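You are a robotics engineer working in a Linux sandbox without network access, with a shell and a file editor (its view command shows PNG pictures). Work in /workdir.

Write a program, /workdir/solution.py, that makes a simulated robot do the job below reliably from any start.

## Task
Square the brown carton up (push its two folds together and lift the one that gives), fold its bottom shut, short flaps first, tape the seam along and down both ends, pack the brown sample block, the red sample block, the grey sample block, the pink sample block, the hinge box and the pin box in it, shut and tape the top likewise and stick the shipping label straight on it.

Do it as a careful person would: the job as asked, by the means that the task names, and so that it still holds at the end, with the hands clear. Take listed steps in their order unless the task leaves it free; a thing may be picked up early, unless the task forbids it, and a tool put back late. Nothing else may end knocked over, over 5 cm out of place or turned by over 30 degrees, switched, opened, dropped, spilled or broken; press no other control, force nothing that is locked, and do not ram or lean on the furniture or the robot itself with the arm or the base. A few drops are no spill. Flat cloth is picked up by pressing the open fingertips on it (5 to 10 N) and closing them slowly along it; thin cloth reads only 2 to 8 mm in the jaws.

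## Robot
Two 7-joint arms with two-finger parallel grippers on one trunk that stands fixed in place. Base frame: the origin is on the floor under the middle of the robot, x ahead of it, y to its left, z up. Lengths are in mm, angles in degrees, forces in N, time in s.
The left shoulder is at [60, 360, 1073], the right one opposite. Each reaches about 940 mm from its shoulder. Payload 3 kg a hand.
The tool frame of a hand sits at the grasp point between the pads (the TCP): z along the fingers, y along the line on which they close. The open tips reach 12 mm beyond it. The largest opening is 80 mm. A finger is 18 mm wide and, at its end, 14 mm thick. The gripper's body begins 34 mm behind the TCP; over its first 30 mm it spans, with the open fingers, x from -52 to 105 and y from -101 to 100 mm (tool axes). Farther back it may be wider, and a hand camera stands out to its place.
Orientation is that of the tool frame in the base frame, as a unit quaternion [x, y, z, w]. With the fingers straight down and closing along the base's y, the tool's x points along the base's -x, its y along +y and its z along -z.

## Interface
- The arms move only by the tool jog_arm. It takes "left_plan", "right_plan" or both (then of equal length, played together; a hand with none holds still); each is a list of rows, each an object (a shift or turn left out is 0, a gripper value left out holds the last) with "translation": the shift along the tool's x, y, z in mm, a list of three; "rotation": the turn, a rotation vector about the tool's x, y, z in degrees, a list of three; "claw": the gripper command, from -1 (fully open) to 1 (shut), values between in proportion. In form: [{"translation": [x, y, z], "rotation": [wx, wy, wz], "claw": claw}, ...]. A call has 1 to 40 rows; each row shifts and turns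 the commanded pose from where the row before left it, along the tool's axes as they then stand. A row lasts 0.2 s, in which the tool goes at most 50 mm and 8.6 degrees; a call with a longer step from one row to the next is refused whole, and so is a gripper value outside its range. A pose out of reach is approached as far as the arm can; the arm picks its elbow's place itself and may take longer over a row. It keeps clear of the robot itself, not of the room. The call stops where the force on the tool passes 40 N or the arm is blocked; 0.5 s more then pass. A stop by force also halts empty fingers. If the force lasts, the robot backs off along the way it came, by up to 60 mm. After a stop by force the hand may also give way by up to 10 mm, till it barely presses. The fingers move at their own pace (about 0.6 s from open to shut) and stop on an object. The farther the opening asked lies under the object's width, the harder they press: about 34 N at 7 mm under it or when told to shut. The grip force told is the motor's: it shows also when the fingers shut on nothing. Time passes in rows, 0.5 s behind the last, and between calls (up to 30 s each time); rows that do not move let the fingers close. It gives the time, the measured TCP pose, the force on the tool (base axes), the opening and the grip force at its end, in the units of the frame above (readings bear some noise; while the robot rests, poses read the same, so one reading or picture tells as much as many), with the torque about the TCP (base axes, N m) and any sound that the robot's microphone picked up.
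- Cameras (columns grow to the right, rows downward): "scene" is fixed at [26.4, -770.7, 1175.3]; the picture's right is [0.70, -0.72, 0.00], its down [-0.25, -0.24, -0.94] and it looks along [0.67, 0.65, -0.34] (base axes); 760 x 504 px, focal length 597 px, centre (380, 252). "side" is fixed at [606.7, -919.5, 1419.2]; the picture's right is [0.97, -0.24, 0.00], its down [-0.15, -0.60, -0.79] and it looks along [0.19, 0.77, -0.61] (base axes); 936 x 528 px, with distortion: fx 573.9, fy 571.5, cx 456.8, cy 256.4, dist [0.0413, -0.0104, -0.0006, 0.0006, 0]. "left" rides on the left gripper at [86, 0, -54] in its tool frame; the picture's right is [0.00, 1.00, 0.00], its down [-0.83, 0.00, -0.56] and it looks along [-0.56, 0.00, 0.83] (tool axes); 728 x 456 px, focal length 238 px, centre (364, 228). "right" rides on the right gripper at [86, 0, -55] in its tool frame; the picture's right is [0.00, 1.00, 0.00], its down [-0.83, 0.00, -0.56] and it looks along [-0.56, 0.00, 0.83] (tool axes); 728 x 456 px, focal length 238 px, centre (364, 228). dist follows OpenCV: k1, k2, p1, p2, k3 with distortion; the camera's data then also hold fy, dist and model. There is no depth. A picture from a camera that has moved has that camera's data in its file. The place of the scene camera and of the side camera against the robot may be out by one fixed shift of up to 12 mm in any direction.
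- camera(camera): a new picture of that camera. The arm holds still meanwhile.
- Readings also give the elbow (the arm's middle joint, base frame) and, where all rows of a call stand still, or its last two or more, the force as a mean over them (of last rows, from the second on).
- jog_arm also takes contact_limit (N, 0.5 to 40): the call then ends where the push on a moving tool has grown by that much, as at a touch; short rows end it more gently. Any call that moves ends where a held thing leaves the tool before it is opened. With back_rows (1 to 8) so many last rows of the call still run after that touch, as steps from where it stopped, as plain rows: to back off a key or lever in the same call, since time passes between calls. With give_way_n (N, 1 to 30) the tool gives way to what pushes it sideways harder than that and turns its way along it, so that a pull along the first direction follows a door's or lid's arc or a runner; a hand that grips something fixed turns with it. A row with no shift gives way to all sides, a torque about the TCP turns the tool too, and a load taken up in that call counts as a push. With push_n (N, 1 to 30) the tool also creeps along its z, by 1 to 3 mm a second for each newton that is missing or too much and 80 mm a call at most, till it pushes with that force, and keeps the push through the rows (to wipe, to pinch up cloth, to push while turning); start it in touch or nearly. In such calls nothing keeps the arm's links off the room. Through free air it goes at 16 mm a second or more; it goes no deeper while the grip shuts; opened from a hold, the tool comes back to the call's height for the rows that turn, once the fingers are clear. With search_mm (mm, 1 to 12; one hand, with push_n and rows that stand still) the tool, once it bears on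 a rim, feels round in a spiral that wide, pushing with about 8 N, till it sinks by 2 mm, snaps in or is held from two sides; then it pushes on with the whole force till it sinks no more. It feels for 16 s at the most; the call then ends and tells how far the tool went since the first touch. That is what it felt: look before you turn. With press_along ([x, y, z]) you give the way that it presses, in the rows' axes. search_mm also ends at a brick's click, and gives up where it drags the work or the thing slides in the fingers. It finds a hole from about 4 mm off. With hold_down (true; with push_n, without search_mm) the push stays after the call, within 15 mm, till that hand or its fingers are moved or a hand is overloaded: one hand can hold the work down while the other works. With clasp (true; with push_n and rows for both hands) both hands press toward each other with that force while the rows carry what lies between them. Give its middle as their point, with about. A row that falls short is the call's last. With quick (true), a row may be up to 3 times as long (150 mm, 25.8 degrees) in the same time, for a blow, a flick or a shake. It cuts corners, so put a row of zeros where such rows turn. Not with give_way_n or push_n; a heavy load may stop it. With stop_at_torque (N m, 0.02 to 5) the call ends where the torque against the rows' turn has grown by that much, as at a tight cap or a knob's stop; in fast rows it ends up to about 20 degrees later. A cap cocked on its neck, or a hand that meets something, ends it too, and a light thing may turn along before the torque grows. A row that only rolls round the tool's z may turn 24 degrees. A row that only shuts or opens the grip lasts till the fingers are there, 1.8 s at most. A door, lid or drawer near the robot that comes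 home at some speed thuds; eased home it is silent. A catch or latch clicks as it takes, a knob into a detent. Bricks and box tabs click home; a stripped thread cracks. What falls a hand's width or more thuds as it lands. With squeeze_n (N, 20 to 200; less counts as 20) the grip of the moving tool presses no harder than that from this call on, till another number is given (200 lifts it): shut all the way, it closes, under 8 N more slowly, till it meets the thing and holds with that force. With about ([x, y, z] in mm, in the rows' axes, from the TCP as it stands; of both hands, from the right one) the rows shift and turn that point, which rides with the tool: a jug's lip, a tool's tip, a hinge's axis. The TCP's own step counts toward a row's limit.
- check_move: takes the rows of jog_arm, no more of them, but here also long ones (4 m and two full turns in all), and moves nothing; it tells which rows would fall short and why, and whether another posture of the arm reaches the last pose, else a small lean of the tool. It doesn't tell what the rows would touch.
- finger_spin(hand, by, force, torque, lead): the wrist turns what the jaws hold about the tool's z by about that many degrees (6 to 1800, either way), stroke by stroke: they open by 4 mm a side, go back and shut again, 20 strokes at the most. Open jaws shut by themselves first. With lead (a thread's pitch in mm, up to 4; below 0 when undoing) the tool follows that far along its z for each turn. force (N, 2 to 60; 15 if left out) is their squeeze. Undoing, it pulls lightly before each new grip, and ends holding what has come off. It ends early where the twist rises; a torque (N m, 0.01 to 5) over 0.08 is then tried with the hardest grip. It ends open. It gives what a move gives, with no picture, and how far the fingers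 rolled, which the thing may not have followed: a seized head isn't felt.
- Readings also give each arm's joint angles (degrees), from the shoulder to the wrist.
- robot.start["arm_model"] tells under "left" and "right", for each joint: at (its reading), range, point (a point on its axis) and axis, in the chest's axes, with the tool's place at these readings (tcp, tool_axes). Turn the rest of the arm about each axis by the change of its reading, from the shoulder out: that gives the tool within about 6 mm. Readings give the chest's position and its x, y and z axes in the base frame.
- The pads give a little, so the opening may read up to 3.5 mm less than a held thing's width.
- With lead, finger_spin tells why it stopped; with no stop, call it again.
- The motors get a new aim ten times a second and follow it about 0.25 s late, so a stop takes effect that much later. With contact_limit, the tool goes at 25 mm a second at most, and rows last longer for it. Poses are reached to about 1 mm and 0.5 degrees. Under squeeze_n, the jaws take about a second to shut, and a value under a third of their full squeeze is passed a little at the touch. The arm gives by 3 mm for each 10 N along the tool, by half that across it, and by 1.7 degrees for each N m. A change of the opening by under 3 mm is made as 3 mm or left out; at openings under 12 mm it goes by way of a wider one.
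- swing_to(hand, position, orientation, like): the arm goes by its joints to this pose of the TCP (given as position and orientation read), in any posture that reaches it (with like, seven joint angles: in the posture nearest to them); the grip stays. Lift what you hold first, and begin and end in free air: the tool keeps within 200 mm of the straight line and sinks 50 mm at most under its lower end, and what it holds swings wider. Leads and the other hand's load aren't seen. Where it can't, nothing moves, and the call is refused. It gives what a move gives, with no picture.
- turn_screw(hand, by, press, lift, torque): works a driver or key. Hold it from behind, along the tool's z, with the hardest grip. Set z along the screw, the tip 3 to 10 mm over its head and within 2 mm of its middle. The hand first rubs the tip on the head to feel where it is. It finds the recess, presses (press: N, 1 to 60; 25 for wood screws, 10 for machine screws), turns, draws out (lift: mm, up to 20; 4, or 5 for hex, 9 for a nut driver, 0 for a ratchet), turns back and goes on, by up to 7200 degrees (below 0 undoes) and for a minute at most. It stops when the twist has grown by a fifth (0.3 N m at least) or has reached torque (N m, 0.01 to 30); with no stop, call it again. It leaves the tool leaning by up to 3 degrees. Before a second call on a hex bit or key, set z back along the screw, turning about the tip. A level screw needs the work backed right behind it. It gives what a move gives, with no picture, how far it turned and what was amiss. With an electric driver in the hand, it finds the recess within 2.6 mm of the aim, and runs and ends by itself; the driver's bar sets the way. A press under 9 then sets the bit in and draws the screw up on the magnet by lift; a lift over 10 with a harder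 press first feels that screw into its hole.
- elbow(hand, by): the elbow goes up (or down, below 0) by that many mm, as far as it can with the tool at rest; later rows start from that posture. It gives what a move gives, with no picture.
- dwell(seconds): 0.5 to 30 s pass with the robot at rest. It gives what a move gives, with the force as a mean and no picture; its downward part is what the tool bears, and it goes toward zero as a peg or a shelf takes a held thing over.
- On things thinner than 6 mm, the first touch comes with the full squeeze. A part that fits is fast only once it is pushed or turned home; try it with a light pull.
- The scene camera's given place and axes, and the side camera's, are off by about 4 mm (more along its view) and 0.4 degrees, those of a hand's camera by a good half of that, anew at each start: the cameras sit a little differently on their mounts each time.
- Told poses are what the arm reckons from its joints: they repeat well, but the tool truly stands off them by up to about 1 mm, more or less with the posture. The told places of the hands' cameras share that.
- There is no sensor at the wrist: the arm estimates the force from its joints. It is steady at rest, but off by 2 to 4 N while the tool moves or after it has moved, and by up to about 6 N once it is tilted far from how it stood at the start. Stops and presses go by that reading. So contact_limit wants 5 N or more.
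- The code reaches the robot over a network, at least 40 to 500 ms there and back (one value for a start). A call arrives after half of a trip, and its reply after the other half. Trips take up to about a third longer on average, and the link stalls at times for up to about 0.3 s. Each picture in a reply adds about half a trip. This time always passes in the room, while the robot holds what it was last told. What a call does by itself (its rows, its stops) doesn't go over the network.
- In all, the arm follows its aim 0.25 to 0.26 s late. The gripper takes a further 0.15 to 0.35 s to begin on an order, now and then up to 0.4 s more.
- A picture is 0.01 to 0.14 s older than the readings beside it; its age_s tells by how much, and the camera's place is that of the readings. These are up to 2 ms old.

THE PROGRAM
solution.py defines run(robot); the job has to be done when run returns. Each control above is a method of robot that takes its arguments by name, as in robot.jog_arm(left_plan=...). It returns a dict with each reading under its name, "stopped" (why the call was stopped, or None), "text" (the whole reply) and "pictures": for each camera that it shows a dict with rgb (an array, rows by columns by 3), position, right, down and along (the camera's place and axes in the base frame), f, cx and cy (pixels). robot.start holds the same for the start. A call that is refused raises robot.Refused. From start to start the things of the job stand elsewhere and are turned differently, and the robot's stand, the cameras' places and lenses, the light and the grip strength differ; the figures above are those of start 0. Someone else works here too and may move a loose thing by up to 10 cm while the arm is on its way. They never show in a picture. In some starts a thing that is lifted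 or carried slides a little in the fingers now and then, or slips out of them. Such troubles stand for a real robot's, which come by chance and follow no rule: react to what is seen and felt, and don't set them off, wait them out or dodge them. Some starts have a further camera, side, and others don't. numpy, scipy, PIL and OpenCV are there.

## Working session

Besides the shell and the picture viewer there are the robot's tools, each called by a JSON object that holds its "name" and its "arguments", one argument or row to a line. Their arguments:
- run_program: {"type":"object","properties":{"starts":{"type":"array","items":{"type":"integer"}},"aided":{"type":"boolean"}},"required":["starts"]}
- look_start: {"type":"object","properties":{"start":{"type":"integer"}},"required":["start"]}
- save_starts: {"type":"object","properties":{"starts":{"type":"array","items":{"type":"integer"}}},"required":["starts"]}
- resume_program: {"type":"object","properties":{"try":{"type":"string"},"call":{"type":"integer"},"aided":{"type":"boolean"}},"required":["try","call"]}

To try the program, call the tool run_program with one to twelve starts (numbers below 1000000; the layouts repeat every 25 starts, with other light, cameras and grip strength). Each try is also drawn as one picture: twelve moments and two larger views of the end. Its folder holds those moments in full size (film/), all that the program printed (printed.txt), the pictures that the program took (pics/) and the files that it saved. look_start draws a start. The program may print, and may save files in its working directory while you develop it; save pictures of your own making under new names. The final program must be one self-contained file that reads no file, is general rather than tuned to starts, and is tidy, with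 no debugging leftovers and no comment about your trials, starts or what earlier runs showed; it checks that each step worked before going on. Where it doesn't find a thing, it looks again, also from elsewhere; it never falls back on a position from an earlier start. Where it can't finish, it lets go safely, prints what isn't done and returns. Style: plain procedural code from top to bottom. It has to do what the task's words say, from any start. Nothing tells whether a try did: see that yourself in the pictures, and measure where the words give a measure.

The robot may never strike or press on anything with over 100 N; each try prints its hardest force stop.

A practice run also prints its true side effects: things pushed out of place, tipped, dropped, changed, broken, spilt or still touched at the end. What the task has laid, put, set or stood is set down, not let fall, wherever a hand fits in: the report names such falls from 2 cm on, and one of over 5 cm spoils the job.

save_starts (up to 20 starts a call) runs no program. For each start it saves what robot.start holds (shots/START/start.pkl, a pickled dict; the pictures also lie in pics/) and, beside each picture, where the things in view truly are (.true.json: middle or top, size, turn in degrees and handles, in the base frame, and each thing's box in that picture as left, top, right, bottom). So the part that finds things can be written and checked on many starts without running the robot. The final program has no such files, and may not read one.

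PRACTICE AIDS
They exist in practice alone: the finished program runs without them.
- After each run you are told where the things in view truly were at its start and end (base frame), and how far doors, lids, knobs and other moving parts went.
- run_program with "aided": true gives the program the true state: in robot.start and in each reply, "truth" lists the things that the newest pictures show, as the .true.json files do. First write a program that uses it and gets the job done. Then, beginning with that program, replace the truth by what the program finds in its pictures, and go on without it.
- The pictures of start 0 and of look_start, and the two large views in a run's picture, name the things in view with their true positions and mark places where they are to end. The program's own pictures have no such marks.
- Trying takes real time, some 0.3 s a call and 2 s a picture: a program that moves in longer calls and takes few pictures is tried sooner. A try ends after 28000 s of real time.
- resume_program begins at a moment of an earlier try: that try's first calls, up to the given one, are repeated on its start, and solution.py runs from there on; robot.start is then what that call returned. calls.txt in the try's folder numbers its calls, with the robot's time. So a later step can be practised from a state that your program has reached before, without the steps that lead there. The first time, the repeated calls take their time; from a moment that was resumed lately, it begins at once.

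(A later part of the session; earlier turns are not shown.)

{"name": "run_program", "arguments": {
  "starts": [3,19,23,110,112,113,117,120,123,101,108,121],
  "aided": true
}}

```text
start 3: the program ran to its end; ended at 1084 s after 529 calls; force stops 0; side effects: none; picture: runs/086_start3/film.png
truly, at the start (base frame, mm): brown carton middle [646.0, -241.0, 742.0], turned -88.0 degrees; sample block middle [588.0, -49.0, 751.0], turned 135.0 degrees; brown carton inside top [601.0, -242.0, 828.0], turned -88.0 degrees; sample block middle [599.0, 64.0, 751.0], turned -178.0 degrees; sample block middle [676.0, -16.0, 751.0], turned -92.0 degrees; sample block middle [706.0, 227.0, 751.0], turned -18.0 degrees; hinge box middle [763.0, 37.0, 756.0], turned -74.0 degrees; pin box middle [858.0, 188.0, 756.0], turned -88.0 degrees; shipping label middle [855.0, 0.0, 815.0], turned -100.0 degrees; brown carton left wall middle [645.0, -206.0, 749.0], turned to 2.0 degrees (shut 90.0, open 0.0); brown carton left bottom flap middle [555.0, -208.0, 749.0], turned to 0.0 degrees (shut 90.0, open 0.0); brown carton front bottom flap middle [552.0, -243.0, 742.0], turned to 0.0 degrees (shut 90.0, open 0.0); brown carton back wall middle [651.0, -410.0, 752.0], turned to 178.0 degrees (shut 90.0, open 0.0); brown carton back bottom flap middle [557.0, -413.0, 752.0], turned to 0.0 degrees (shut 90.0, open 0.0); brown carton left top flap middle [735.0, -203.0, 749.0], turned to 0.0 degrees (shut 90.0, open 0.0); brown carton front top flap middle [739.0, -238.0, 742.0], turned to 0.0 degrees (shut 90.0, open 0.0)
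truly, at the end (base frame, mm): brown carton middle [694.0, -262.0, 792.0], turned -54.0 degrees; sample block middle [659.0, -290.0, 754.0], turned 36.0 degrees; brown carton inside top [624.0, -313.0, 748.0], turned -54.0 degrees; sample block middle [590.0, -340.0, 755.0], turned -144.0 degrees; sample block middle [660.0, -289.0, 776.0], turned -144.0 degrees; sample block middle [590.0, -340.0, 776.0], turned 37.0 degrees; hinge box middle [661.0, -289.0, 803.0], turned 36.0 degrees; pin box middle [591.0, -341.0, 803.0], turned -144.0 degrees; shipping label middle [596.0, -343.0, 845.0], turned -144.0 degrees; red tape gun middle [746.0, -621.0, 769.0], turned 1.0 degrees; brown carton right wall middle [697.0, -414.0, 792.0], turned to 87.7 degrees (shut 90.0, open 0.0); brown carton right top flap middle [671.0, -380.0, 839.0], turned to 90.7 degrees (shut 90.0, open 0.0); brown carton left top flap middle [581.0, -251.0, 838.0], turned to 91.0 degrees (shut 90.0, open 0.0); brown carton front top flap middle [659.0, -287.0, 843.0], turned to 90.2 degrees (shut 90.0, open 0.0); brown carton left wall middle [554.0, -217.0, 792.0], turned to 87.7 degrees (shut 90.0, open 0.0); brown carton right bottom flap middle [671.0, -380.0, 745.0], turned to 89.7 degrees (shut 90.0, open 0.0)
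truly, parts that move: brown carton left wall turns from 90 (shut) to 0 (open) degrees: 2 at the start, 2 to 94.9 on the way, 87.7 at the end; brown carton left bottom flap turns from 90 (shut) to 0 (open) degrees: 0 at the start, -0.3 to 172 on the way, 89.7 at the end; brown carton front bottom flap turns from 90 (shut) to 0 (open) degrees: 0 at the start, 0 to 90.3 on the way, 90 at the end; brown carton back wall turns from 90 (shut) to 0 (open) degrees: 178 at the start, 85.1 to 178 on the way, 92.3 at the end; brown carton back bottom flap turns from 90 (shut) to 0 (open) degrees: 0 at the start, -2.7 to 90.3 on the way, 90 at the end; brown carton left top flap turns from 90 (shut) to 0 (open) degrees: 0 at the start, -0.5 to 172 on the way, 91 at the end; brown carton front top flap turns from 90 (shut) to 0 (open) degrees: 0 at the start, 0 to 90.3 on the way, 90.2 at the end; brown carton right wall turns from 90 (shut) to 0 (open) degrees: 2 at the start, 2 to 94.9 on the way, 87.7 at the end
[203 430s] whole True [0, 0, 0, 2, 0] 169.6
[464 955s] whole True [0, 0, 0, 4, 0] 171.5
The carton is packed, taped and labelled.
[529 1084s] press_label@510 put_gun_back@529 label [-40.8  -3.6   0.5] thuds []

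start 19: the program ran to its end; ended at 1044 s after 494 calls; force stops 1, the hardest at 40 N; side effects: none; picture: runs/086_start19/film.png
truly, at the start (base frame, mm): brown carton middle [735.0, -205.0, 742.0], turned -90.0 degrees; sample block middle [676.0, 193.0, 751.0], turned 142.0 degrees; brown carton inside top [690.0, -205.0, 828.0], turned -90.0 degrees; sample block middle [601.0, 100.0, 751.0], turned -92.0 degrees; sample block middle [671.0, -40.0, 751.0], turned 82.0 degrees; sample block middle [681.0, 100.0, 751.0], turned -88.0 degrees; hinge box middle [752.0, -21.0, 756.0], turned 2.0 degrees; pin box middle [775.0, 76.0, 756.0], turned 134.0 degrees; shipping label middle [865.0, 25.0, 815.0], turned -90.0 degrees; brown carton back bottom flap middle [641.0, -375.0, 752.0], turned to 0.0 degrees (shut 90.0, open 0.0); brown carton front bottom flap middle [641.0, -205.0, 742.0], turned to 0.0 degrees (shut 90.0, open 0.0); brown carton left bottom flap middle [645.0, -170.0, 749.0], turned to 0.0 degrees (shut 90.0, open 0.0); brown carton back wall middle [735.0, -375.0, 752.0], turned to 178.0 degrees (shut 90.0, open 0.0); brown carton right bottom flap middle [645.0, -410.0, 745.0], turned to -0.0 degrees (shut 90.0, open 0.0); brown carton left wall middle [735.0, -170.0, 749.0], turned to 2.0 degrees (shut 90.0, open 0.0); brown carton right wall middle [735.0, -411.0, 745.0], turned to 2.0 degrees (shut 90.0, open 0.0)
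truly, at the end (base frame, mm): brown carton middle [694.0, -263.0, 792.0], turned -54.0 degrees; sample block middle [658.0, -291.0, 754.0], turned -144.0 degrees; brown carton inside top [624.0, -313.0, 748.0], turned -54.0 degrees; sample block middle [589.0, -340.0, 754.0], turned 36.0 degrees; sample block middle [661.0, -288.0, 776.0], turned 35.0 degrees; sample block middle [589.0, -340.0, 776.0], turned -143.0 degrees; hinge box middle [658.0, -290.0, 803.0], turned 35.0 degrees; pin box middle [589.0, -339.0, 803.0], turned 36.0 degrees; shipping label middle [593.0, -339.0, 845.0], turned -145.0 degrees; red tape gun middle [729.0, -627.0, 769.0], turned 11.0 degrees; brown carton left top flap middle [581.0, -251.0, 838.0], turned to 91.3 degrees (shut 90.0, open 0.0); brown carton right wall middle [696.0, -415.0, 792.0], turned to 87.7 degrees (shut 90.0, open 0.0); brown carton right top flap middle [670.0, -381.0, 838.0], turned to 91.4 degrees (shut 90.0, open 0.0); brown carton left wall middle [555.0, -217.0, 792.0], turned to 87.7 degrees (shut 90.0, open 0.0); brown carton front top flap middle [659.0, -288.0, 843.0], turned to 90.2 degrees (shut 90.0, open 0.0); brown carton right bottom flap middle [670.0, -381.0, 745.0], turned to 89.7 degrees (shut 90.0, open 0.0)
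truly, parts that move: brown carton back bottom flap turns from 90 (shut) to 0 (open) degrees: 0 at the start, -2.9 to 90.3 on the way, 90 at the end; brown carton front bottom flap turns from 90 (shut) to 0 (open) degrees: 0 at the start, 0 to 90.3 on the way, 90 at the end; brown carton left bottom flap turns from 90 (shut) to 0 (open) degrees: 0 at the start, -0.3 to 172 on the way, 89.7 at the end; brown carton back wall turns from 90 (shut) to 0 (open) degrees: 178 at the start, 85 to 178 on the way, 92.3 at the end; brown carton right bottom flap turns from 90 (shut) to 0 (open) degrees: -0 at the start, -0.3 to 172 on the way, 89.7 at the end; brown carton left wall turns from 90 (shut) to 0 (open) degrees: 2 at the start, 2 to 95 on the way, 87.7 at the end; brown carton right wall turns from 90 (shut) to 0 (open) degrees: 2 at the start, 2 to 95 on the way, 87.7 at the end; brown carton back top flap turns from 90 (shut) to 0 (open) degrees: 0 at the start, 0 to 90.3 on the way, 90.2 at the end
[194 412s] whole True [0, 0, 0, 2, 0] 172.6
[446 936s] whole True [0, 0, 0, 4, 0] 173.4
The carton is packed, taped and labelled.
[494 1043s] press_label@492 put_gun_back@494 label [-39.6   0.4  -0.1] thuds []

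start 23: the program ran to its end; ended at 1018 s after 528 calls; force stops 0; side effects: none; picture: runs/086_start23/film.png
truly, at the start (base frame, mm): brown carton middle [765.0, -216.0, 742.0], turned -90.0 degrees; sample block middle [649.0, 92.0, 751.0], turned -85.0 degrees; brown carton inside top [720.0, -216.0, 828.0], turned -90.0 degrees; sample block middle [725.0, 97.0, 751.0], turned -74.0 degrees; sample block middle [736.0, 212.0, 751.0], turned 95.0 degrees; sample block middle [723.0, -18.0, 751.0], turned 82.0 degrees; hinge box middle [630.0, 192.0, 756.0], turned 66.0 degrees; pin box middle [851.0, 168.0, 756.0], turned 33.0 degrees; shipping label middle [806.0, 10.0, 815.0], turned -90.0 degrees; brown carton left bottom flap middle [675.0, -180.0, 749.0], turned to 0.0 degrees (shut 90.0, open 0.0); brown carton front bottom flap middle [671.0, -215.0, 742.0], turned to 0.0 degrees (shut 90.0, open 0.0); brown carton back bottom flap middle [670.0, -385.0, 752.0], turned to 0.0 degrees (shut 90.0, open 0.0); brown carton left wall middle [765.0, -181.0, 749.0], turned to 2.0 degrees (shut 90.0, open 0.0); brown carton right bottom flap middle [674.0, -420.0, 745.0], turned to -0.0 degrees (shut 90.0, open 0.0); brown carton back wall middle [764.0, -386.0, 752.0], turned to 178.0 degrees (shut 90.0, open 0.0); brown carton right wall middle [764.0, -421.0, 745.0], turned to 2.0 degrees (shut 90.0, open 0.0)
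truly, at the end (base frame, mm): brown carton middle [693.0, -261.0, 792.0], turned -54.0 degrees; sample block middle [657.0, -287.0, 754.0], turned -142.0 degrees; brown carton inside top [623.0, -312.0, 748.0], turned -54.0 degrees; sample block middle [588.0, -342.0, 755.0], turned -141.0 degrees; sample block middle [659.0, -287.0, 776.0], turned 38.0 degrees; sample block middle [588.0, -342.0, 776.0], turned 38.0 degrees; hinge box middle [657.0, -289.0, 803.0], turned 39.0 degrees; pin box middle [589.0, -340.0, 803.0], turned 38.0 degrees; shipping label middle [596.0, -342.0, 845.0], turned -144.0 degrees; red tape gun middle [750.0, -620.0, 769.0], turned 23.0 degrees; brown carton left top flap middle [580.0, -251.0, 839.0], turned to 90.4 degrees (shut 90.0, open 0.0); brown carton right wall middle [698.0, -413.0, 792.0], turned to 87.7 degrees (shut 90.0, open 0.0); brown carton front top flap middle [658.0, -286.0, 843.0], turned to 90.2 degrees (shut 90.0, open 0.0); brown carton left wall middle [553.0, -217.0, 792.0], turned to 87.7 degrees (shut 90.0, open 0.0); brown carton right top flap middle [671.0, -379.0, 839.0], turned to 90.4 degrees (shut 90.0, open 0.0); brown carton back top flap middle [592.0, -343.0, 843.0], turned to 90.2 degrees (shut 90.0, open 0.0)
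truly, parts that move: brown carton left bottom flap turns from 90 (shut) to 0 (open) degrees: 0 at the start, -0.4 to 172 on the way, 89.7 at the end; brown carton front bottom flap turns from 90 (shut) to 0 (open) degrees: 0 at the start, 0 to 90.3 on the way, 90 at the end; brown carton back bottom flap turns from 90 (shut) to 0 (open) degrees: 0 at the start, -2.6 to 90.3 on the way, 90 at the end; brown carton left wall turns from 90 (shut) to 0 (open) degrees: 2 at the start, 2 to 95.7 on the way, 87.7 at the end; brown carton right bottom flap turns from 90 (shut) to 0 (open) degrees: -0 at the start, -0.6 to 172 on the way, 89.7 at the end; brown carton back wall turns from 90 (shut) to 0 (open) degrees: 178 at the start, 84.3 to 178 on the way, 92.3 at the end; brown carton right wall turns from 90 (shut) to 0 (open) degrees: 2 at the start, 2 to 95.7 on the way, 87.7 at the end; brown carton right top flap turns from 90 (shut) to 0 (open) degrees: -0 at the start, -0.2 to 172 on the way, 90.4 at the end
survey: the label was not found
[201 390s] whole True [0, 0, 0, 2, 0] 169.8
[480 921s] whole True [0, 0, 0, 4, 0] 170.3
The carton is packed, taped and labelled.
[528 1018s] press_label@526 put_gun_back@528 label [-40.9  -1.4  -0.2] thuds []

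start 110: the program ran to its end; ended at 1057 s after 514 calls; force stops 0; side effects: none; picture: runs/086_start110/film.png
truly, at the start (base frame, mm): brown carton middle [711.0, -150.0, 742.0], turned -84.0 degrees; sample block middle [588.0, 148.0, 751.0], turned 8.0 degrees; brown carton inside top [667.0, -155.0, 828.0], turned -84.0 degrees; sample block middle [708.0, 277.0, 751.0], turned 64.0 degrees; sample block middle [619.0, 32.0, 751.0], turned -85.0 degrees; sample block middle [611.0, 264.0, 751.0], turned -4.0 degrees; hinge box middle [751.0, 130.0, 756.0], turned -81.0 degrees; pin box middle [870.0, 239.0, 756.0], turned 147.0 degrees; shipping label middle [844.0, 101.0, 815.0], turned -100.0 degrees; brown carton left bottom flap middle [618.0, -125.0, 749.0], turned to 0.0 degrees (shut 90.0, open 0.0); brown carton front bottom flap middle [618.0, -160.0, 742.0], turned to 0.0 degrees (shut 90.0, open 0.0); brown carton left wall middle [708.0, -115.0, 749.0], turned to 2.0 degrees (shut 90.0, open 0.0); brown carton back bottom flap middle [636.0, -329.0, 752.0], turned to 0.0 degrees (shut 90.0, open 0.0); brown carton back wall middle [729.0, -319.0, 752.0], turned to 178.0 degrees (shut 90.0, open 0.0); brown carton left top flap middle [797.0, -106.0, 749.0], turned to 0.0 degrees (shut 90.0, open 0.0); brown carton front top flap middle [805.0, -140.0, 742.0], turned to 0.0 degrees (shut 90.0, open 0.0)
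truly, at the end (base frame, mm): brown carton middle [694.0, -261.0, 792.0], turned -54.0 degrees; sample block middle [660.0, -288.0, 754.0], turned 37.0 degrees; brown carton inside top [624.0, -312.0, 748.0], turned -54.0 degrees; sample block middle [590.0, -341.0, 754.0], turned 37.0 degrees; sample block middle [659.0, -290.0, 776.0], turned 36.0 degrees; sample block middle [590.0, -341.0, 776.0], turned -143.0 degrees; hinge box middle [660.0, -289.0, 803.0], turned 37.0 degrees; pin box middle [591.0, -342.0, 803.0], turned 37.0 degrees; shipping label middle [597.0, -345.0, 845.0], turned -144.0 degrees; red tape gun middle [810.0, -547.0, 769.0], turned 8.0 degrees; brown carton right wall middle [697.0, -413.0, 792.0], turned to 87.7 degrees (shut 90.0, open 0.0); brown carton right top flap middle [671.0, -379.0, 838.0], turned to 91.2 degrees (shut 90.0, open 0.0); brown carton left top flap middle [580.0, -250.0, 839.0], turned to 90.8 degrees (shut 90.0, open 0.0); brown carton back top flap middle [592.0, -343.0, 843.0], turned to 90.2 degrees (shut 90.0, open 0.0); brown carton front top flap middle [659.0, -286.0, 843.0], turned to 90.2 degrees (shut 90.0, open 0.0); brown carton left wall middle [554.0, -216.0, 792.0], turned to 87.7 degrees (shut 90.0, open 0.0)
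truly, parts that move: brown carton left bottom flap turns from 90 (shut) to 0 (open) degrees: 0 at the start, -0.4 to 172 on the way, 89.7 at the end; brown carton front bottom flap turns from 90 (shut) to 0 (open) degrees: 0 at the start, 0 to 90.3 on the way, 90 at the end; brown carton left wall turns from 90 (shut) to 0 (open) degrees: 2 at the start, 2 to 95.4 on the way, 87.7 at the end; brown carton back bottom flap turns from 90 (shut) to 0 (open) degrees: 0 at the start, -3.8 to 90.3 on the way, 90 at the end; brown carton back wall turns from 90 (shut) to 0 (open) degrees: 178 at the start, 84.6 to 178 on the way, 92.3 at the end; brown carton left top flap turns from 90 (shut) to 0 (open) degrees: 0 at the start, -0.3 to 172 on the way, 90.8 at the end; brown carton front top flap turns from 90 (shut) to 0 (open) degrees: 0 at the start, 0 to 90.3 on the way, 90.2 at the end; brown carton right bottom flap turns from 90 (shut) to 0 (open) degrees: -0 at the start, -0.4 to 172 on the way, 89.7 at the end
[161 350s] whole True [0, 0, 0, 4, 0] 170.1
[466 952s] whole True [0, 2, 0, 4, 0] 170.7
The carton is packed, taped and labelled.
[514 1057s] press_label@512 put_gun_back@514 label [-41.   -4.9  -0.1] thuds []

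start 112: the program ran to its end; ended at 1044 s after 530 calls; force stops 1, the hardest at 40 N; side effects: none; picture: runs/086_start112/film.png
truly, at the start (base frame, mm): brown carton middle [730.0, -267.0, 742.0], turned -72.0 degrees; sample block middle [575.0, -89.0, 751.0], turned 75.0 degrees; brown carton inside top [688.0, -281.0, 828.0], turned -72.0 degrees; sample block middle [606.0, 88.0, 751.0], turned 0.0 degrees; sample block middle [667.0, -13.0, 751.0], turned -14.0 degrees; sample block middle [625.0, 175.0, 751.0], turned 117.0 degrees; hinge box middle [765.0, -39.0, 756.0], turned -92.0 degrees; pin box middle [783.0, 129.0, 756.0], turned -101.0 degrees; shipping label middle [861.0, -14.0, 815.0], turned -106.0 degrees; brown carton left bottom flap middle [634.0, -262.0, 749.0], turned to 0.0 degrees (shut 90.0, open 0.0); brown carton front bottom flap middle [641.0, -296.0, 742.0], turned to 0.0 degrees (shut 90.0, open 0.0); brown carton back bottom flap middle [694.0, -458.0, 752.0], turned to 0.0 degrees (shut 90.0, open 0.0); brown carton left wall middle [719.0, -234.0, 749.0], turned to 2.0 degrees (shut 90.0, open 0.0); brown carton right bottom flap middle [708.0, -490.0, 745.0], turned to -0.0 degrees (shut 90.0, open 0.0); brown carton back wall middle [783.0, -428.0, 752.0], turned to 178.0 degrees (shut 90.0, open 0.0); brown carton left top flap middle [805.0, -206.0, 749.0], turned to 0.0 degrees (shut 90.0, open 0.0)
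truly, at the end (base frame, mm): brown carton middle [694.0, -261.0, 792.0], turned -54.0 degrees; brown carton inside top [624.0, -311.0, 748.0], turned -54.0 degrees; sample block middle [660.0, -289.0, 776.0], turned -145.0 degrees; hinge box middle [657.0, -291.0, 803.0], turned 35.0 degrees; pin box middle [592.0, -337.0, 803.0], turned -145.0 degrees; shipping label middle [595.0, -344.0, 845.0], turned -145.0 degrees; red tape gun middle [773.0, -622.0, 769.0], turned 7.0 degrees; brown carton right wall middle [697.0, -413.0, 792.0], turned to 87.7 degrees (shut 90.0, open 0.0); brown carton left top flap middle [581.0, -249.0, 839.0], turned to 90.5 degrees (shut 90.0, open 0.0); brown carton right top flap middle [670.0, -379.0, 839.0], turned to 90.8 degrees (shut 90.0, open 0.0); brown carton front top flap middle [659.0, -286.0, 843.0], turned to 90.2 degrees (shut 90.0, open 0.0); brown carton left wall middle [554.0, -215.0, 792.0], turned to 87.7 degrees (shut 90.0, open 0.0); brown carton right bottom flap middle [670.0, -379.0, 745.0], turned to 89.7 degrees (shut 90.0, open 0.0); brown carton back top flap middle [592.0, -342.0, 843.0], turned to 90.2 degrees (shut 90.0, open 0.0); brown carton back wall middle [557.0, -367.0, 792.0], turned to 92.3 degrees (shut 90.0, open 0.0); brown carton left bottom flap middle [581.0, -249.0, 745.0], turned to 89.7 degrees (shut 90.0, open 0.0)
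truly, parts that move: brown carton left bottom flap turns from 90 (shut) to 0 (open) degrees: 0 at the start, -0.2 to 172 on the way, 89.7 at the end; brown carton front bottom flap turns from 90 (shut) to 0 (open) degrees: 0 at the start, 0 to 90.3 on the way, 90 at the end; brown carton back bottom flap turns from 90 (shut) to 0 (open) degrees: 0 at the start, -2.6 to 90.3 on the way, 90 at the end; brown carton left wall turns from 90 (shut) to 0 (open) degrees: 2 at the start, 2 to 93.9 on the way, 87.7 at the end; brown carton right bottom flap turns from 90 (shut) to 0 (open) degrees: -0 at the start, -0.2 to 172 on the way, 89.7 at the end; brown carton back wall turns from 90 (shut) to 0 (open) degrees: 178 at the start, 86.1 to 178 on the way, 92.3 at the end; brown carton left top flap turns from 90 (shut) to 0 (open) degrees: 0 at the start, -0.7 to 172 on the way, 90.5 at the end; brown carton right top flap turns from 90 (shut) to 0 (open) degrees: -0 at the start, -0.2 to 172 on the way, 90.8 at the end
[241 476s] whole True [0, 0, 0, 2, 0] 169.7
[482 945s] whole True [0, 0, 0, 2, 0] 170.0
The carton is packed, taped and labelled.
[530 1044s] press_label@528 put_gun_back@530 label [-41.2  -5.9  -0.3] thuds []

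start 113: the program ran to its end; ended at 946 s after 480 calls; force stops 0; side effects: none; picture: runs/086_start113/film.png
truly, at the start (base frame, mm): brown carton middle [740.0, -123.0, 742.0], turned -90.0 degrees; sample block middle [619.0, 150.0, 751.0], turned -170.0 degrees; brown carton inside top [695.0, -123.0, 828.0], turned -90.0 degrees; sample block middle [591.0, 262.0, 751.0], turned 110.0 degrees; sample block middle [785.0, 60.0, 751.0], turned 94.0 degrees; sample block middle [670.0, 77.0, 751.0], turned -177.0 degrees; hinge box middle [667.0, 296.0, 756.0], turned 96.0 degrees; pin box middle [731.0, 179.0, 756.0], turned -153.0 degrees; shipping label middle [913.0, 89.0, 815.0], turned -109.0 degrees; brown carton left bottom flap middle [650.0, -88.0, 749.0], turned to 0.0 degrees (shut 90.0, open 0.0); brown carton front bottom flap middle [646.0, -123.0, 742.0], turned to 0.0 degrees (shut 90.0, open 0.0); brown carton back bottom flap middle [646.0, -293.0, 752.0], turned to 0.0 degrees (shut 90.0, open 0.0); brown carton left wall middle [740.0, -88.0, 749.0], turned to 2.0 degrees (shut 90.0, open 0.0); brown carton right bottom flap middle [650.0, -328.0, 745.0], turned to -0.0 degrees (shut 90.0, open 0.0); brown carton back wall middle [740.0, -293.0, 752.0], turned to 178.0 degrees (shut 90.0, open 0.0); brown carton right wall middle [740.0, -328.0, 745.0], turned to 2.0 degrees (shut 90.0, open 0.0)
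truly, at the end (base frame, mm): brown carton middle [700.0, -263.0, 792.0], turned -54.0 degrees; sample block middle [667.0, -294.0, 754.0], turned -144.0 degrees; brown carton inside top [630.0, -314.0, 748.0], turned -54.0 degrees; sample block middle [599.0, -344.0, 755.0], turned 37.0 degrees; sample block middle [669.0, -294.0, 776.0], turned 35.0 degrees; sample block middle [600.0, -344.0, 776.0], turned 37.0 degrees; hinge box middle [666.0, -295.0, 803.0], turned 36.0 degrees; pin box middle [599.0, -344.0, 803.0], turned 36.0 degrees; shipping label middle [603.0, -348.0, 845.0], turned -144.0 degrees; red tape gun middle [765.0, -543.0, 769.0], turned 6.0 degrees; brown carton right wall middle [703.0, -415.0, 792.0], turned to 87.7 degrees (shut 90.0, open 0.0); brown carton right top flap middle [677.0, -381.0, 838.0], turned to 90.9 degrees (shut 90.0, open 0.0); brown carton right bottom flap middle [677.0, -381.0, 745.0], turned to 89.7 degrees (shut 90.0, open 0.0); brown carton back top flap middle [598.0, -345.0, 843.0], turned to 90.2 degrees (shut 90.0, open 0.0); brown carton left top flap middle [587.0, -252.0, 839.0], turned to 90.3 degrees (shut 90.0, open 0.0); brown carton back wall middle [563.0, -371.0, 792.0], turned to 92.3 degrees (shut 90.0, open 0.0)
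truly, parts that move: brown carton left bottom flap turns from 90 (shut) to 0 (open) degrees: 0 at the start, 0 to 172 on the way, 89.7 at the end; brown carton front bottom flap turns from 90 (shut) to 0 (open) degrees: 0 at the start, 0 to 90.3 on the way, 90 at the end; brown carton back bottom flap turns from 90 (shut) to 0 (open) degrees: 0 at the start, -2.5 to 90.3 on the way, 90 at the end; brown carton left wall turns from 90 (shut) to 0 (open) degrees: 2 at the start, 2 to 94.7 on the way, 87.7 at the end; brown carton right bottom flap turns from 90 (shut) to 0 (open) degrees: -0 at the start, -0.1 to 172 on the way, 89.7 at the end; brown carton back wall turns from 90 (shut) to 0 (open) degrees: 178 at the start, 85.3 to 178 on the way, 92.3 at the end; brown carton right wall turns from 90 (shut) to 0 (open) degrees: 2 at the start, 2 to 94.7 on the way, 87.7 at the end; brown carton right top flap turns from 90 (shut) to 0 (open) degrees: -0 at the start, -0.2 to 172 on the way, 90.9 at the end
[160 330s] whole True [0, 0, 0, 2, 0] 171.7
[432 847s] whole True [0, 0, 0, 4, 0] 170.7
The carton is packed, taped and labelled.
[480 946s] press_label@478 put_gun_back@480 label [-40.1  -6.7   0.8] thuds []

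start 117: the program ran to its end; ended at 999 s after 501 calls; force stops 0; side effects: none; picture: runs/086_start117/film.png
truly, at the start (base frame, mm): brown carton middle [721.0, -156.0, 742.0], turned -100.0 degrees; sample block middle [654.0, 56.0, 751.0], turned -95.0 degrees; brown carton inside top [677.0, -149.0, 828.0], turned -100.0 degrees; sample block middle [614.0, 287.0, 751.0], turned -131.0 degrees; sample block middle [771.0, 44.0, 751.0], turned 140.0 degrees; sample block middle [676.0, 171.0, 751.0], turned -159.0 degrees; hinge box middle [781.0, 240.0, 756.0], turned 17.0 degrees; pin box middle [765.0, 149.0, 756.0], turned -95.0 degrees; shipping label middle [898.0, 123.0, 815.0], turned -83.0 degrees; brown carton back bottom flap middle [600.0, -308.0, 752.0], turned to 0.0 degrees (shut 90.0, open 0.0); brown carton right bottom flap middle [598.0, -344.0, 745.0], turned to -0.0 degrees (shut 90.0, open 0.0); brown carton front bottom flap middle [628.0, -141.0, 742.0], turned to 0.0 degrees (shut 90.0, open 0.0); brown carton back wall middle [693.0, -324.0, 752.0], turned to 178.0 degrees (shut 90.0, open 0.0); brown carton left bottom flap middle [638.0, -107.0, 749.0], turned to 0.0 degrees (shut 90.0, open 0.0); brown carton right wall middle [687.0, -359.0, 745.0], turned to 2.0 degrees (shut 90.0, open 0.0); brown carton left wall middle [726.0, -122.0, 749.0], turned to 2.0 degrees (shut 90.0, open 0.0)
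truly, at the end (base frame, mm): brown carton middle [697.0, -261.0, 792.0], turned -55.0 degrees; sample block middle [663.0, -289.0, 754.0], turned 35.0 degrees; brown carton inside top [626.0, -311.0, 748.0], turned -55.0 degrees; sample block middle [662.0, -290.0, 776.0], turned -145.0 degrees; sample block middle [592.0, -339.0, 776.0], turned 36.0 degrees; hinge box middle [661.0, -290.0, 803.0], turned 35.0 degrees; pin box middle [592.0, -339.0, 803.0], turned -145.0 degrees; shipping label middle [595.0, -341.0, 845.0], turned -145.0 degrees; red tape gun middle [739.0, -594.0, 769.0], turned 1.0 degrees; brown carton right wall middle [698.0, -413.0, 792.0], turned to 87.8 degrees (shut 90.0, open 0.0); brown carton right top flap middle [672.0, -379.0, 839.0], turned to 90.7 degrees (shut 90.0, open 0.0); brown carton left top flap middle [584.0, -249.0, 839.0], turned to 90.7 degrees (shut 90.0, open 0.0); brown carton right bottom flap middle [672.0, -379.0, 745.0], turned to 89.7 degrees (shut 90.0, open 0.0); brown carton back top flap middle [594.0, -342.0, 843.0], turned to 90.2 degrees (shut 90.0, open 0.0); brown carton back wall middle [559.0, -367.0, 792.0], turned to 92.2 degrees (shut 90.0, open 0.0); brown carton left wall middle [557.0, -214.0, 792.0], turned to 87.8 degrees (shut 90.0, open 0.0)
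truly, parts that move: brown carton back bottom flap turns from 90 (shut) to 0 (open) degrees: 0 at the start, -2.6 to 90.3 on the way, 90 at the end; brown carton right bottom flap turns from 90 (shut) to 0 (open) degrees: -0 at the start, -0.5 to 172 on the way, 89.7 at the end; brown carton front bottom flap turns from 90 (shut) to 0 (open) degrees: 0 at the start, 0 to 90.3 on the way, 90 at the end; brown carton back wall turns from 90 (shut) to 0 (open) degrees: 178 at the start, 85.2 to 178 on the way, 92.2 at the end; brown carton left bottom flap turns from 90 (shut) to 0 (open) degrees: 0 at the start, -0.3 to 172 on the way, 89.7 at the end; brown carton right wall turns from 90 (shut) to 0 (open) degrees: 2 at the start, 2 to 94.8 on the way, 87.8 at the end; brown carton left wall turns from 90 (shut) to 0 (open) degrees: 2 at the start, 2 to 94.8 on the way, 87.8 at the end; brown carton right top flap turns from 90 (shut) to 0 (open) degrees: -0 at the start, -0 to 172 on the way, 90.7 at the end
[161 336s] whole True [0, 2, 0, 2, 0] 171.4
[453 900s] whole True [0, 0, 0, 4, 0] 175.0
The carton is packed, taped and labelled.
[501 998s] press_label@499 put_gun_back@501 label [-42.9  -3.3   1.9] thuds []

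start 120: the program ran to its end; ended at 1080 s after 501 calls; force stops 0; side effects: none; picture: runs/086_start120/film.png
truly, at the start (base frame, mm): brown carton middle [735.0, -155.0, 742.0], turned -90.0 degrees; sample block middle [601.0, 45.0, 751.0], turned -87.0 degrees; brown carton inside top [690.0, -155.0, 828.0], turned -90.0 degrees; sample block middle [579.0, 230.0, 751.0], turned -178.0 degrees; sample block middle [772.0, 46.0, 751.0], turned -28.0 degrees; sample block middle [707.0, 159.0, 751.0], turned -133.0 degrees; hinge box middle [583.0, 132.0, 756.0], turned 24.0 degrees; pin box middle [816.0, 215.0, 756.0], turned -18.0 degrees; shipping label middle [865.0, 75.0, 815.0], turned -90.0 degrees; brown carton back bottom flap middle [641.0, -325.0, 752.0], turned to 0.0 degrees (shut 90.0, open 0.0); brown carton front bottom flap middle [641.0, -155.0, 742.0], turned to 0.0 degrees (shut 90.0, open 0.0); brown carton left bottom flap middle [645.0, -120.0, 749.0], turned to 0.0 degrees (shut 90.0, open 0.0); brown carton right bottom flap middle [645.0, -360.0, 745.0], turned to -0.0 degrees (shut 90.0, open 0.0); brown carton back wall middle [735.0, -325.0, 752.0], turned to 178.0 degrees (shut 90.0, open 0.0); brown carton left wall middle [735.0, -120.0, 749.0], turned to 2.0 degrees (shut 90.0, open 0.0); brown carton right wall middle [735.0, -360.0, 745.0], turned to 2.0 degrees (shut 90.0, open 0.0)
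truly, at the end (base frame, mm): brown carton middle [696.0, -265.0, 792.0], turned -54.0 degrees; sample block middle [661.0, -292.0, 754.0], turned 35.0 degrees; brown carton inside top [625.0, -315.0, 748.0], turned -54.0 degrees; sample block middle [591.0, -342.0, 754.0], turned 35.0 degrees; sample block middle [661.0, -292.0, 776.0], turned 34.0 degrees; sample block middle [592.0, -340.0, 776.0], turned 35.0 degrees; hinge box middle [660.0, -293.0, 803.0], turned 35.0 degrees; pin box middle [592.0, -340.0, 803.0], turned -145.0 degrees; shipping label middle [594.0, -343.0, 845.0], turned -145.0 degrees; red tape gun middle [733.0, -574.0, 769.0], turned 11.0 degrees; brown carton right wall middle [698.0, -417.0, 792.0], turned to 87.7 degrees (shut 90.0, open 0.0); brown carton right top flap middle [672.0, -383.0, 838.0], turned to 91.2 degrees (shut 90.0, open 0.0); brown carton left top flap middle [583.0, -253.0, 838.0], turned to 91.5 degrees (shut 90.0, open 0.0); brown carton back top flap middle [594.0, -346.0, 843.0], turned to 90.2 degrees (shut 90.0, open 0.0); brown carton back wall middle [558.0, -371.0, 792.0], turned to 92.3 degrees (shut 90.0, open 0.0); brown carton left wall middle [556.0, -218.0, 792.0], turned to 87.7 degrees (shut 90.0, open 0.0)
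truly, parts that move: brown carton back bottom flap turns from 90 (shut) to 0 (open) degrees: 0 at the start, -2.6 to 90.3 on the way, 90 at the end; brown carton front bottom flap turns from 90 (shut) to 0 (open) degrees: 0 at the start, 0 to 90.3 on the way, 90 at the end; brown carton left bottom flap turns from 90 (shut) to 0 (open) degrees: 0 at the start, 0 to 172 on the way, 89.7 at the end; brown carton right bottom flap turns from 90 (shut) to 0 (open) degrees: -0 at the start, -0 to 172 on the way, 89.7 at the end; brown carton back wall turns from 90 (shut) to 0 (open) degrees: 178 at the start, 86 to 178 on the way, 92.3 at the end; brown carton left wall turns from 90 (shut) to 0 (open) degrees: 2 at the start, 2 to 94 on the way, 87.7 at the end; brown carton right wall turns from 90 (shut) to 0 (open) degrees: 2 at the start, 2 to 94 on the way, 87.7 at the end; brown carton right top flap turns from 90 (shut) to 0 (open) degrees: -0 at the start, -0 to 172 on the way, 91.2 at the end
[161 361s] whole True [0, 0, 0, 4, 0] 172.0
[453 972s] whole True [0, 0, 0, 4, 0] 174.0
The carton is packed, taped and labelled.
[501 1080s] press_label@499 put_gun_back@501 label [-39.8  -0.5   0.2] thuds []

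start 123: the program ran to its end; ended at 1057 s after 532 calls; force stops 0; side effects: none; picture: runs/086_start123/film.png
truly, at the start (base frame, mm): brown carton middle [765.0, -216.0, 742.0], turned -90.0 degrees; sample block middle [649.0, 92.0, 751.0], turned -85.0 degrees; brown carton inside top [720.0, -216.0, 828.0], turned -90.0 degrees; sample block middle [725.0, 97.0, 751.0], turned -74.0 degrees; sample block middle [736.0, 212.0, 751.0], turned 95.0 degrees; sample block middle [723.0, -18.0, 751.0], turned 82.0 degrees; hinge box middle [631.0, 192.0, 756.0], turned 66.0 degrees; pin box middle [851.0, 167.0, 756.0], turned 33.0 degrees; shipping label middle [806.0, 10.0, 815.0], turned -90.0 degrees; brown carton left bottom flap middle [675.0, -181.0, 749.0], turned to 0.0 degrees (shut 90.0, open 0.0); brown carton front bottom flap middle [671.0, -216.0, 742.0], turned to 0.0 degrees (shut 90.0, open 0.0); brown carton back bottom flap middle [670.0, -386.0, 752.0], turned to 0.0 degrees (shut 90.0, open 0.0); brown carton left wall middle [765.0, -181.0, 749.0], turned to 2.0 degrees (shut 90.0, open 0.0); brown carton back wall middle [764.0, -386.0, 752.0], turned to 178.0 degrees (shut 90.0, open 0.0); brown carton right bottom flap middle [674.0, -421.0, 745.0], turned to -0.0 degrees (shut 90.0, open 0.0); brown carton right wall middle [764.0, -421.0, 745.0], turned to 2.0 degrees (shut 90.0, open 0.0)
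truly, at the end (base frame, mm): brown carton middle [696.0, -262.0, 792.0], turned -54.0 degrees; sample block middle [660.0, -289.0, 754.0], turned -144.0 degrees; brown carton inside top [625.0, -312.0, 748.0], turned -54.0 degrees; sample block middle [590.0, -340.0, 755.0], turned -144.0 degrees; sample block middle [662.0, -288.0, 776.0], turned -144.0 degrees; sample block middle [590.0, -339.0, 777.0], turned 36.0 degrees; hinge box middle [660.0, -290.0, 803.0], turned 35.0 degrees; pin box middle [592.0, -339.0, 804.0], turned 36.0 degrees; shipping label middle [595.0, -340.0, 845.0], turned -145.0 degrees; red tape gun middle [746.0, -619.0, 769.0], turned 22.0 degrees; brown carton left top flap middle [583.0, -250.0, 839.0], turned to 90.9 degrees (shut 90.0, open 0.0); brown carton right wall middle [698.0, -414.0, 792.0], turned to 87.8 degrees (shut 90.0, open 0.0); brown carton left wall middle [556.0, -216.0, 792.0], turned to 87.8 degrees (shut 90.0, open 0.0); brown carton front top flap middle [661.0, -287.0, 843.0], turned to 90.2 degrees (shut 90.0, open 0.0); brown carton right top flap middle [672.0, -380.0, 839.0], turned to 90.7 degrees (shut 90.0, open 0.0); brown carton back top flap middle [594.0, -343.0, 843.0], turned to 90.2 degrees (shut 90.0, open 0.0)
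truly, parts that move: brown carton left bottom flap turns from 90 (shut) to 0 (open) degrees: 0 at the start, -0.2 to 172 on the way, 89.7 at the end; brown carton front bottom flap turns from 90 (shut) to 0 (open) degrees: 0 at the start, 0 to 90.3 on the way, 90 at the end; brown carton back bottom flap turns from 90 (shut) to 0 (open) degrees: 0 at the start, -3 to 90.3 on the way, 90 at the end; brown carton left wall turns from 90 (shut) to 0 (open) degrees: 2 at the start, 2 to 95.1 on the way, 87.8 at the end; brown carton back wall turns from 90 (shut) to 0 (open) degrees: 178 at the start, 84.9 to 178 on the way, 92.2 at the end; brown carton right bottom flap turns from 90 (shut) to 0 (open) degrees: -0 at the start, -0.1 to 172 on the way, 89.7 at the end; brown carton right wall turns from 90 (shut) to 0 (open) degrees: 2 at the start, 2 to 95.1 on the way, 87.8 at the end; brown carton back top flap turns from 90 (shut) to 0 (open) degrees: 0 at the start, 0 to 90.3 on the way, 90.2 at the end
[189 389s] whole True [0, 0, 0, 2, 0] 171.6
[484 956s] whole True [0, 0, 0, 4, 0] 173.1
The carton is packed, taped and labelled.
[532 1057s] press_label@530 put_gun_back@532 label [-40.3   1.6  -1. ] thuds ['268bring_item']

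start 101: the program ran to its end; ended at 1111 s after 536 calls; force stops 0; side effects: none; picture: runs/086_start101/film.png
truly, at the start (base frame, mm): brown carton middle [727.0, -328.0, 742.0], turned -88.0 degrees; sample block middle [571.0, -135.0, 751.0], turned -106.0 degrees; brown carton inside top [682.0, -329.0, 828.0], turned -88.0 degrees; sample block middle [770.0, -91.0, 751.0], turned -147.0 degrees; sample block middle [658.0, -111.0, 751.0], turned -88.0 degrees; sample block middle [627.0, 151.0, 751.0], turned -64.0 degrees; hinge box middle [778.0, 61.0, 756.0], turned -68.0 degrees; pin box middle [634.0, -6.0, 756.0], turned -92.0 degrees; shipping label middle [891.0, -122.0, 815.0], turned -64.0 degrees; brown carton left bottom flap middle [635.0, -296.0, 749.0], turned to 0.0 degrees (shut 90.0, open 0.0); brown carton front bottom flap middle [633.0, -331.0, 742.0], turned to 0.0 degrees (shut 90.0, open 0.0); brown carton back bottom flap middle [639.0, -501.0, 752.0], turned to 0.0 degrees (shut 90.0, open 0.0); brown carton left wall middle [725.0, -292.0, 749.0], turned to 2.0 degrees (shut 90.0, open 0.0); brown carton right bottom flap middle [644.0, -536.0, 745.0], turned to -0.0 degrees (shut 90.0, open 0.0); brown carton back wall middle [733.0, -497.0, 752.0], turned to 178.0 degrees (shut 90.0, open 0.0)
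truly, at the end (base frame, mm): brown carton middle [702.0, -270.0, 792.0], turned -56.0 degrees; sample block middle [667.0, -299.0, 754.0], turned -146.0 degrees; brown carton inside top [630.0, -319.0, 748.0], turned -56.0 degrees; sample block middle [596.0, -345.0, 755.0], turned -147.0 degrees; sample block middle [669.0, -297.0, 776.0], turned 32.0 degrees; sample block middle [596.0, -346.0, 776.0], turned -147.0 degrees; hinge box middle [666.0, -299.0, 803.0], turned 33.0 degrees; pin box middle [598.0, -345.0, 803.0], turned -146.0 degrees; shipping label middle [661.0, -294.0, 845.0], turned 34.0 degrees; red tape gun middle [753.0, -692.0, 769.0], turned 18.0 degrees; brown carton left top flap middle [589.0, -255.0, 838.0], turned to 91.2 degrees (shut 90.0, open 0.0); brown carton left wall middle [564.0, -220.0, 792.0], turned to 87.8 degrees (shut 90.0, open 0.0); brown carton front top flap middle [666.0, -294.0, 843.0], turned to 90.3 degrees (shut 90.0, open 0.0); brown carton back top flap middle [598.0, -348.0, 843.0], turned to 90.2 degrees (shut 90.0, open 0.0); brown carton right wall middle [700.0, -422.0, 792.0], turned to 87.8 degrees (shut 90.0, open 0.0); brown carton left bottom flap middle [589.0, -255.0, 745.0], turned to 89.7 degrees (shut 90.0, open 0.0)
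truly, parts that move: brown carton left bottom flap turns from 90 (shut) to 0 (open) degrees: 0 at the start, -0.6 to 172 on the way, 89.7 at the end; brown carton front bottom flap turns from 90 (shut) to 0 (open) degrees: 0 at the start, 0 to 90.3 on the way, 90 at the end; brown carton back bottom flap turns from 90 (shut) to 0 (open) degrees: 0 at the start, -2.8 to 90.3 on the way, 90.2 at the end; brown carton left wall turns from 90 (shut) to 0 (open) degrees: 2 at the start, 2 to 94.6 on the way, 87.8 at the end; brown carton right bottom flap turns from 90 (shut) to 0 (open) degrees: -0 at the start, -0.5 to 172 on the way, 89.7 at the end; brown carton back wall turns from 90 (shut) to 0 (open) degrees: 178 at the start, 85.4 to 178 on the way, 92.2 at the end; brown carton right wall turns from 90 (shut) to 0 (open) degrees: 2 at the start, 2 to 94.6 on the way, 87.8 at the end; brown carton back top flap turns from 90 (shut) to 0 (open) degrees: 0 at the start, 0 to 90.3 on the way, 90.2 at the end
[231 468s] whole True [0, 0, 0, 2, 0] 171.0
[488 1002s] whole True [0, 0, 0, 2, 0] 173.6
The carton is packed, taped and labelled.
[536 1110s] press_label@534 put_gun_back@536 label [41.   4.8 -0.4] thuds []

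start 108: the program ran to its end; ended at 1209 s after 545 calls; force stops 0; side effects: none; picture: runs/086_start108/film.png
truly, at the start (base frame, mm): brown carton middle [727.0, -297.0, 742.0], turned -92.0 degrees; sample block middle [598.0, -53.0, 751.0], turned -88.0 degrees; brown carton inside top [682.0, -295.0, 828.0], turned -92.0 degrees; sample block middle [674.0, 201.0, 751.0], turned -114.0 degrees; sample block middle [701.0, -95.0, 751.0], turned -61.0 degrees; sample block middle [842.0, 109.0, 751.0], turned 63.0 degrees; hinge box middle [798.0, -74.0, 756.0], turned 89.0 degrees; pin box middle [680.0, 74.0, 756.0], turned -77.0 degrees; shipping label middle [895.0, -66.0, 815.0], turned -109.0 degrees; brown carton left bottom flap middle [638.0, -258.0, 749.0], turned to 0.0 degrees (shut 90.0, open 0.0); brown carton front bottom flap middle [633.0, -293.0, 742.0], turned to 0.0 degrees (shut 90.0, open 0.0); brown carton back bottom flap middle [626.0, -463.0, 752.0], turned to 0.0 degrees (shut 90.0, open 0.0); brown carton right bottom flap middle [628.0, -498.0, 745.0], turned to -0.0 degrees (shut 90.0, open 0.0); brown carton left wall middle [728.0, -262.0, 749.0], turned to 2.0 degrees (shut 90.0, open 0.0); brown carton back wall middle [720.0, -467.0, 752.0], turned to 178.0 degrees (shut 90.0, open 0.0); label feeder middle [920.0, -74.0, 777.0], turned -109.0 degrees
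truly, at the end (base frame, mm): brown carton middle [690.0, -265.0, 792.0], turned -54.0 degrees; sample block middle [656.0, -292.0, 754.0], turned 36.0 degrees; brown carton inside top [620.0, -316.0, 748.0], turned -54.0 degrees; sample block middle [585.0, -343.0, 754.0], turned 36.0 degrees; sample block middle [658.0, -291.0, 776.0], turned -143.0 degrees; sample block middle [585.0, -344.0, 776.0], turned -144.0 degrees; hinge box middle [656.0, -292.0, 803.0], turned 36.0 degrees; pin box middle [586.0, -343.0, 803.0], turned -144.0 degrees; shipping label middle [593.0, -346.0, 845.0], turned -144.0 degrees; red tape gun middle [765.0, -674.0, 769.0], turned 15.0 degrees; brown carton left top flap middle [576.0, -254.0, 838.0], turned to 91.9 degrees (shut 90.0, open 0.0); brown carton front top flap middle [655.0, -290.0, 843.0], turned to 90.2 degrees (shut 90.0, open 0.0); brown carton left wall middle [550.0, -220.0, 792.0], turned to 87.8 degrees (shut 90.0, open 0.0); brown carton right wall middle [693.0, -417.0, 792.0], turned to 87.8 degrees (shut 90.0, open 0.0); brown carton back top flap middle [588.0, -347.0, 843.0], turned to 90.3 degrees (shut 90.0, open 0.0); brown carton right top flap middle [667.0, -383.0, 838.0], turned to 91.7 degrees (shut 90.0, open 0.0)
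truly, parts that move: brown carton left bottom flap turns from 90 (shut) to 0 (open) degrees: 0 at the start, 0 to 172 on the way, 89.7 at the end; brown carton front bottom flap turns from 90 (shut) to 0 (open) degrees: 0 at the start, 0 to 90.4 on the way, 90 at the end; brown carton back bottom flap turns from 90 (shut) to 0 (open) degrees: 0 at the start, -2.8 to 90.3 on the way, 90 at the end; brown carton right bottom flap turns from 90 (shut) to 0 (open) degrees: -0 at the start, -0.3 to 172 on the way, 89.7 at the end; brown carton left wall turns from 90 (shut) to 0 (open) degrees: 2 at the start, 2 to 94.8 on the way, 87.8 at the end; brown carton back wall turns from 90 (shut) to 0 (open) degrees: 178 at the start, 85.2 to 178 on the way, 92.2 at the end; brown carton right wall turns from 90 (shut) to 0 (open) degrees: 2 at the start, 2 to 94.8 on the way, 87.8 at the end; brown carton right top flap turns from 90 (shut) to 0 (open) degrees: -0 at the start, -0 to 172 on the way, 91.7 at the end
[226 494s] whole True [0, 2, 0, 4, 0] 169.3
[497 1099s] whole True [0, 2, 0, 4, 0] 170.9
The carton is packed, taped and labelled.
[545 1208s] press_label@543 put_gun_back@545 label [-36.2  -2.6   0.9] thuds []

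start 121: the program ran to its end; ended at 1226 s after 595 calls; force stops 1, the hardest at 40 N; side effects: none; picture: runs/086_start121/film.png
truly, at the start (base frame, mm): brown carton middle [735.0, -155.0, 742.0], turned -90.0 degrees; sample block middle [768.0, 137.0, 751.0], turned 20.0 degrees; brown carton inside top [690.0, -155.0, 828.0], turned -90.0 degrees; sample block middle [657.0, 216.0, 751.0], turned 173.0 degrees; sample block middle [681.0, 45.0, 751.0], turned -93.0 degrees; sample block middle [782.0, 247.0, 751.0], turned 161.0 degrees; hinge box middle [761.0, 45.0, 756.0], turned -88.0 degrees; pin box middle [878.0, 185.0, 756.0], turned 31.0 degrees; shipping label middle [865.0, 75.0, 815.0], turned -90.0 degrees; brown carton back bottom flap middle [641.0, -325.0, 752.0], turned to 0.0 degrees (shut 90.0, open 0.0); brown carton front bottom flap middle [641.0, -155.0, 742.0], turned to 0.0 degrees (shut 90.0, open 0.0); brown carton left bottom flap middle [645.0, -120.0, 749.0], turned to 0.0 degrees (shut 90.0, open 0.0); brown carton right bottom flap middle [645.0, -360.0, 745.0], turned to -0.0 degrees (shut 90.0, open 0.0); brown carton back wall middle [735.0, -325.0, 752.0], turned to 178.0 degrees (shut 90.0, open 0.0); brown carton left wall middle [735.0, -120.0, 749.0], turned to 2.0 degrees (shut 90.0, open 0.0); brown carton right wall middle [735.0, -361.0, 745.0], turned to 2.0 degrees (shut 90.0, open 0.0)
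truly, at the end (base frame, mm): brown carton middle [693.0, -264.0, 792.0], turned -55.0 degrees; sample block middle [657.0, -292.0, 754.0], turned 35.0 degrees; brown carton inside top [622.0, -313.0, 748.0], turned -55.0 degrees; sample block middle [587.0, -340.0, 755.0], turned -145.0 degrees; sample block middle [659.0, -290.0, 776.0], turned 35.0 degrees; sample block middle [587.0, -340.0, 776.0], turned -145.0 degrees; hinge box middle [658.0, -291.0, 803.0], turned 35.0 degrees; pin box middle [587.0, -340.0, 803.0], turned 35.0 degrees; shipping label middle [593.0, -345.0, 845.0], turned -145.0 degrees; red tape gun middle [730.0, -577.0, 769.0], turned 10.0 degrees; brown carton right wall middle [694.0, -416.0, 792.0], turned to 87.8 degrees (shut 90.0, open 0.0); brown carton right top flap middle [668.0, -381.0, 838.0], turned to 91.4 degrees (shut 90.0, open 0.0); brown carton left top flap middle [580.0, -251.0, 838.0], turned to 90.9 degrees (shut 90.0, open 0.0); brown carton back top flap middle [590.0, -344.0, 843.0], turned to 90.2 degrees (shut 90.0, open 0.0); brown carton back wall middle [555.0, -369.0, 792.0], turned to 92.2 degrees (shut 90.0, open 0.0); brown carton left wall middle [554.0, -217.0, 792.0], turned to 87.8 degrees (shut 90.0, open 0.0)
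truly, parts that move: brown carton back bottom flap turns from 90 (shut) to 0 (open) degrees: 0 at the start, -3 to 90.3 on the way, 90 at the end; brown carton front bottom flap turns from 90 (shut) to 0 (open) degrees: 0 at the start, 0 to 90.3 on the way, 90 at the end; brown carton left bottom flap turns from 90 (shut) to 0 (open) degrees: 0 at the start, -0.5 to 172 on the way, 89.7 at the end; brown carton right bottom flap turns from 90 (shut) to 0 (open) degrees: -0 at the start, -0.7 to 172 on the way, 89.7 at the end; brown carton back wall turns from 90 (shut) to 0 (open) degrees: 178 at the start, 84.8 to 178 on the way, 92.2 at the end; brown carton left wall turns from 90 (shut) to 0 (open) degrees: 2 at the start, 2 to 95.2 on the way, 87.8 at the end; brown carton right wall turns from 90 (shut) to 0 (open) degrees: 2 at the start, 2 to 95.2 on the way, 87.8 at the end; brown carton right top flap turns from 90 (shut) to 0 (open) degrees: -0 at the start, -0.2 to 172 on the way, 91.4 at the end
[162 358s] whole True [0, 2, 0, 4, 0] 173.3
pack_items: stopped in row 3 (left hand): the force on the tool passed its limit at 40 N (the readings are from after the stop); the commanded pose is now the measured one
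[530 1093s] whole True [0, 0, 0, 4, 0] 173.4
The carton is packed, taped and labelled.
[595 1226s] press_label@576 put_gun_back@595 label [-41.8  -4.2  -0.4] thuds []
```

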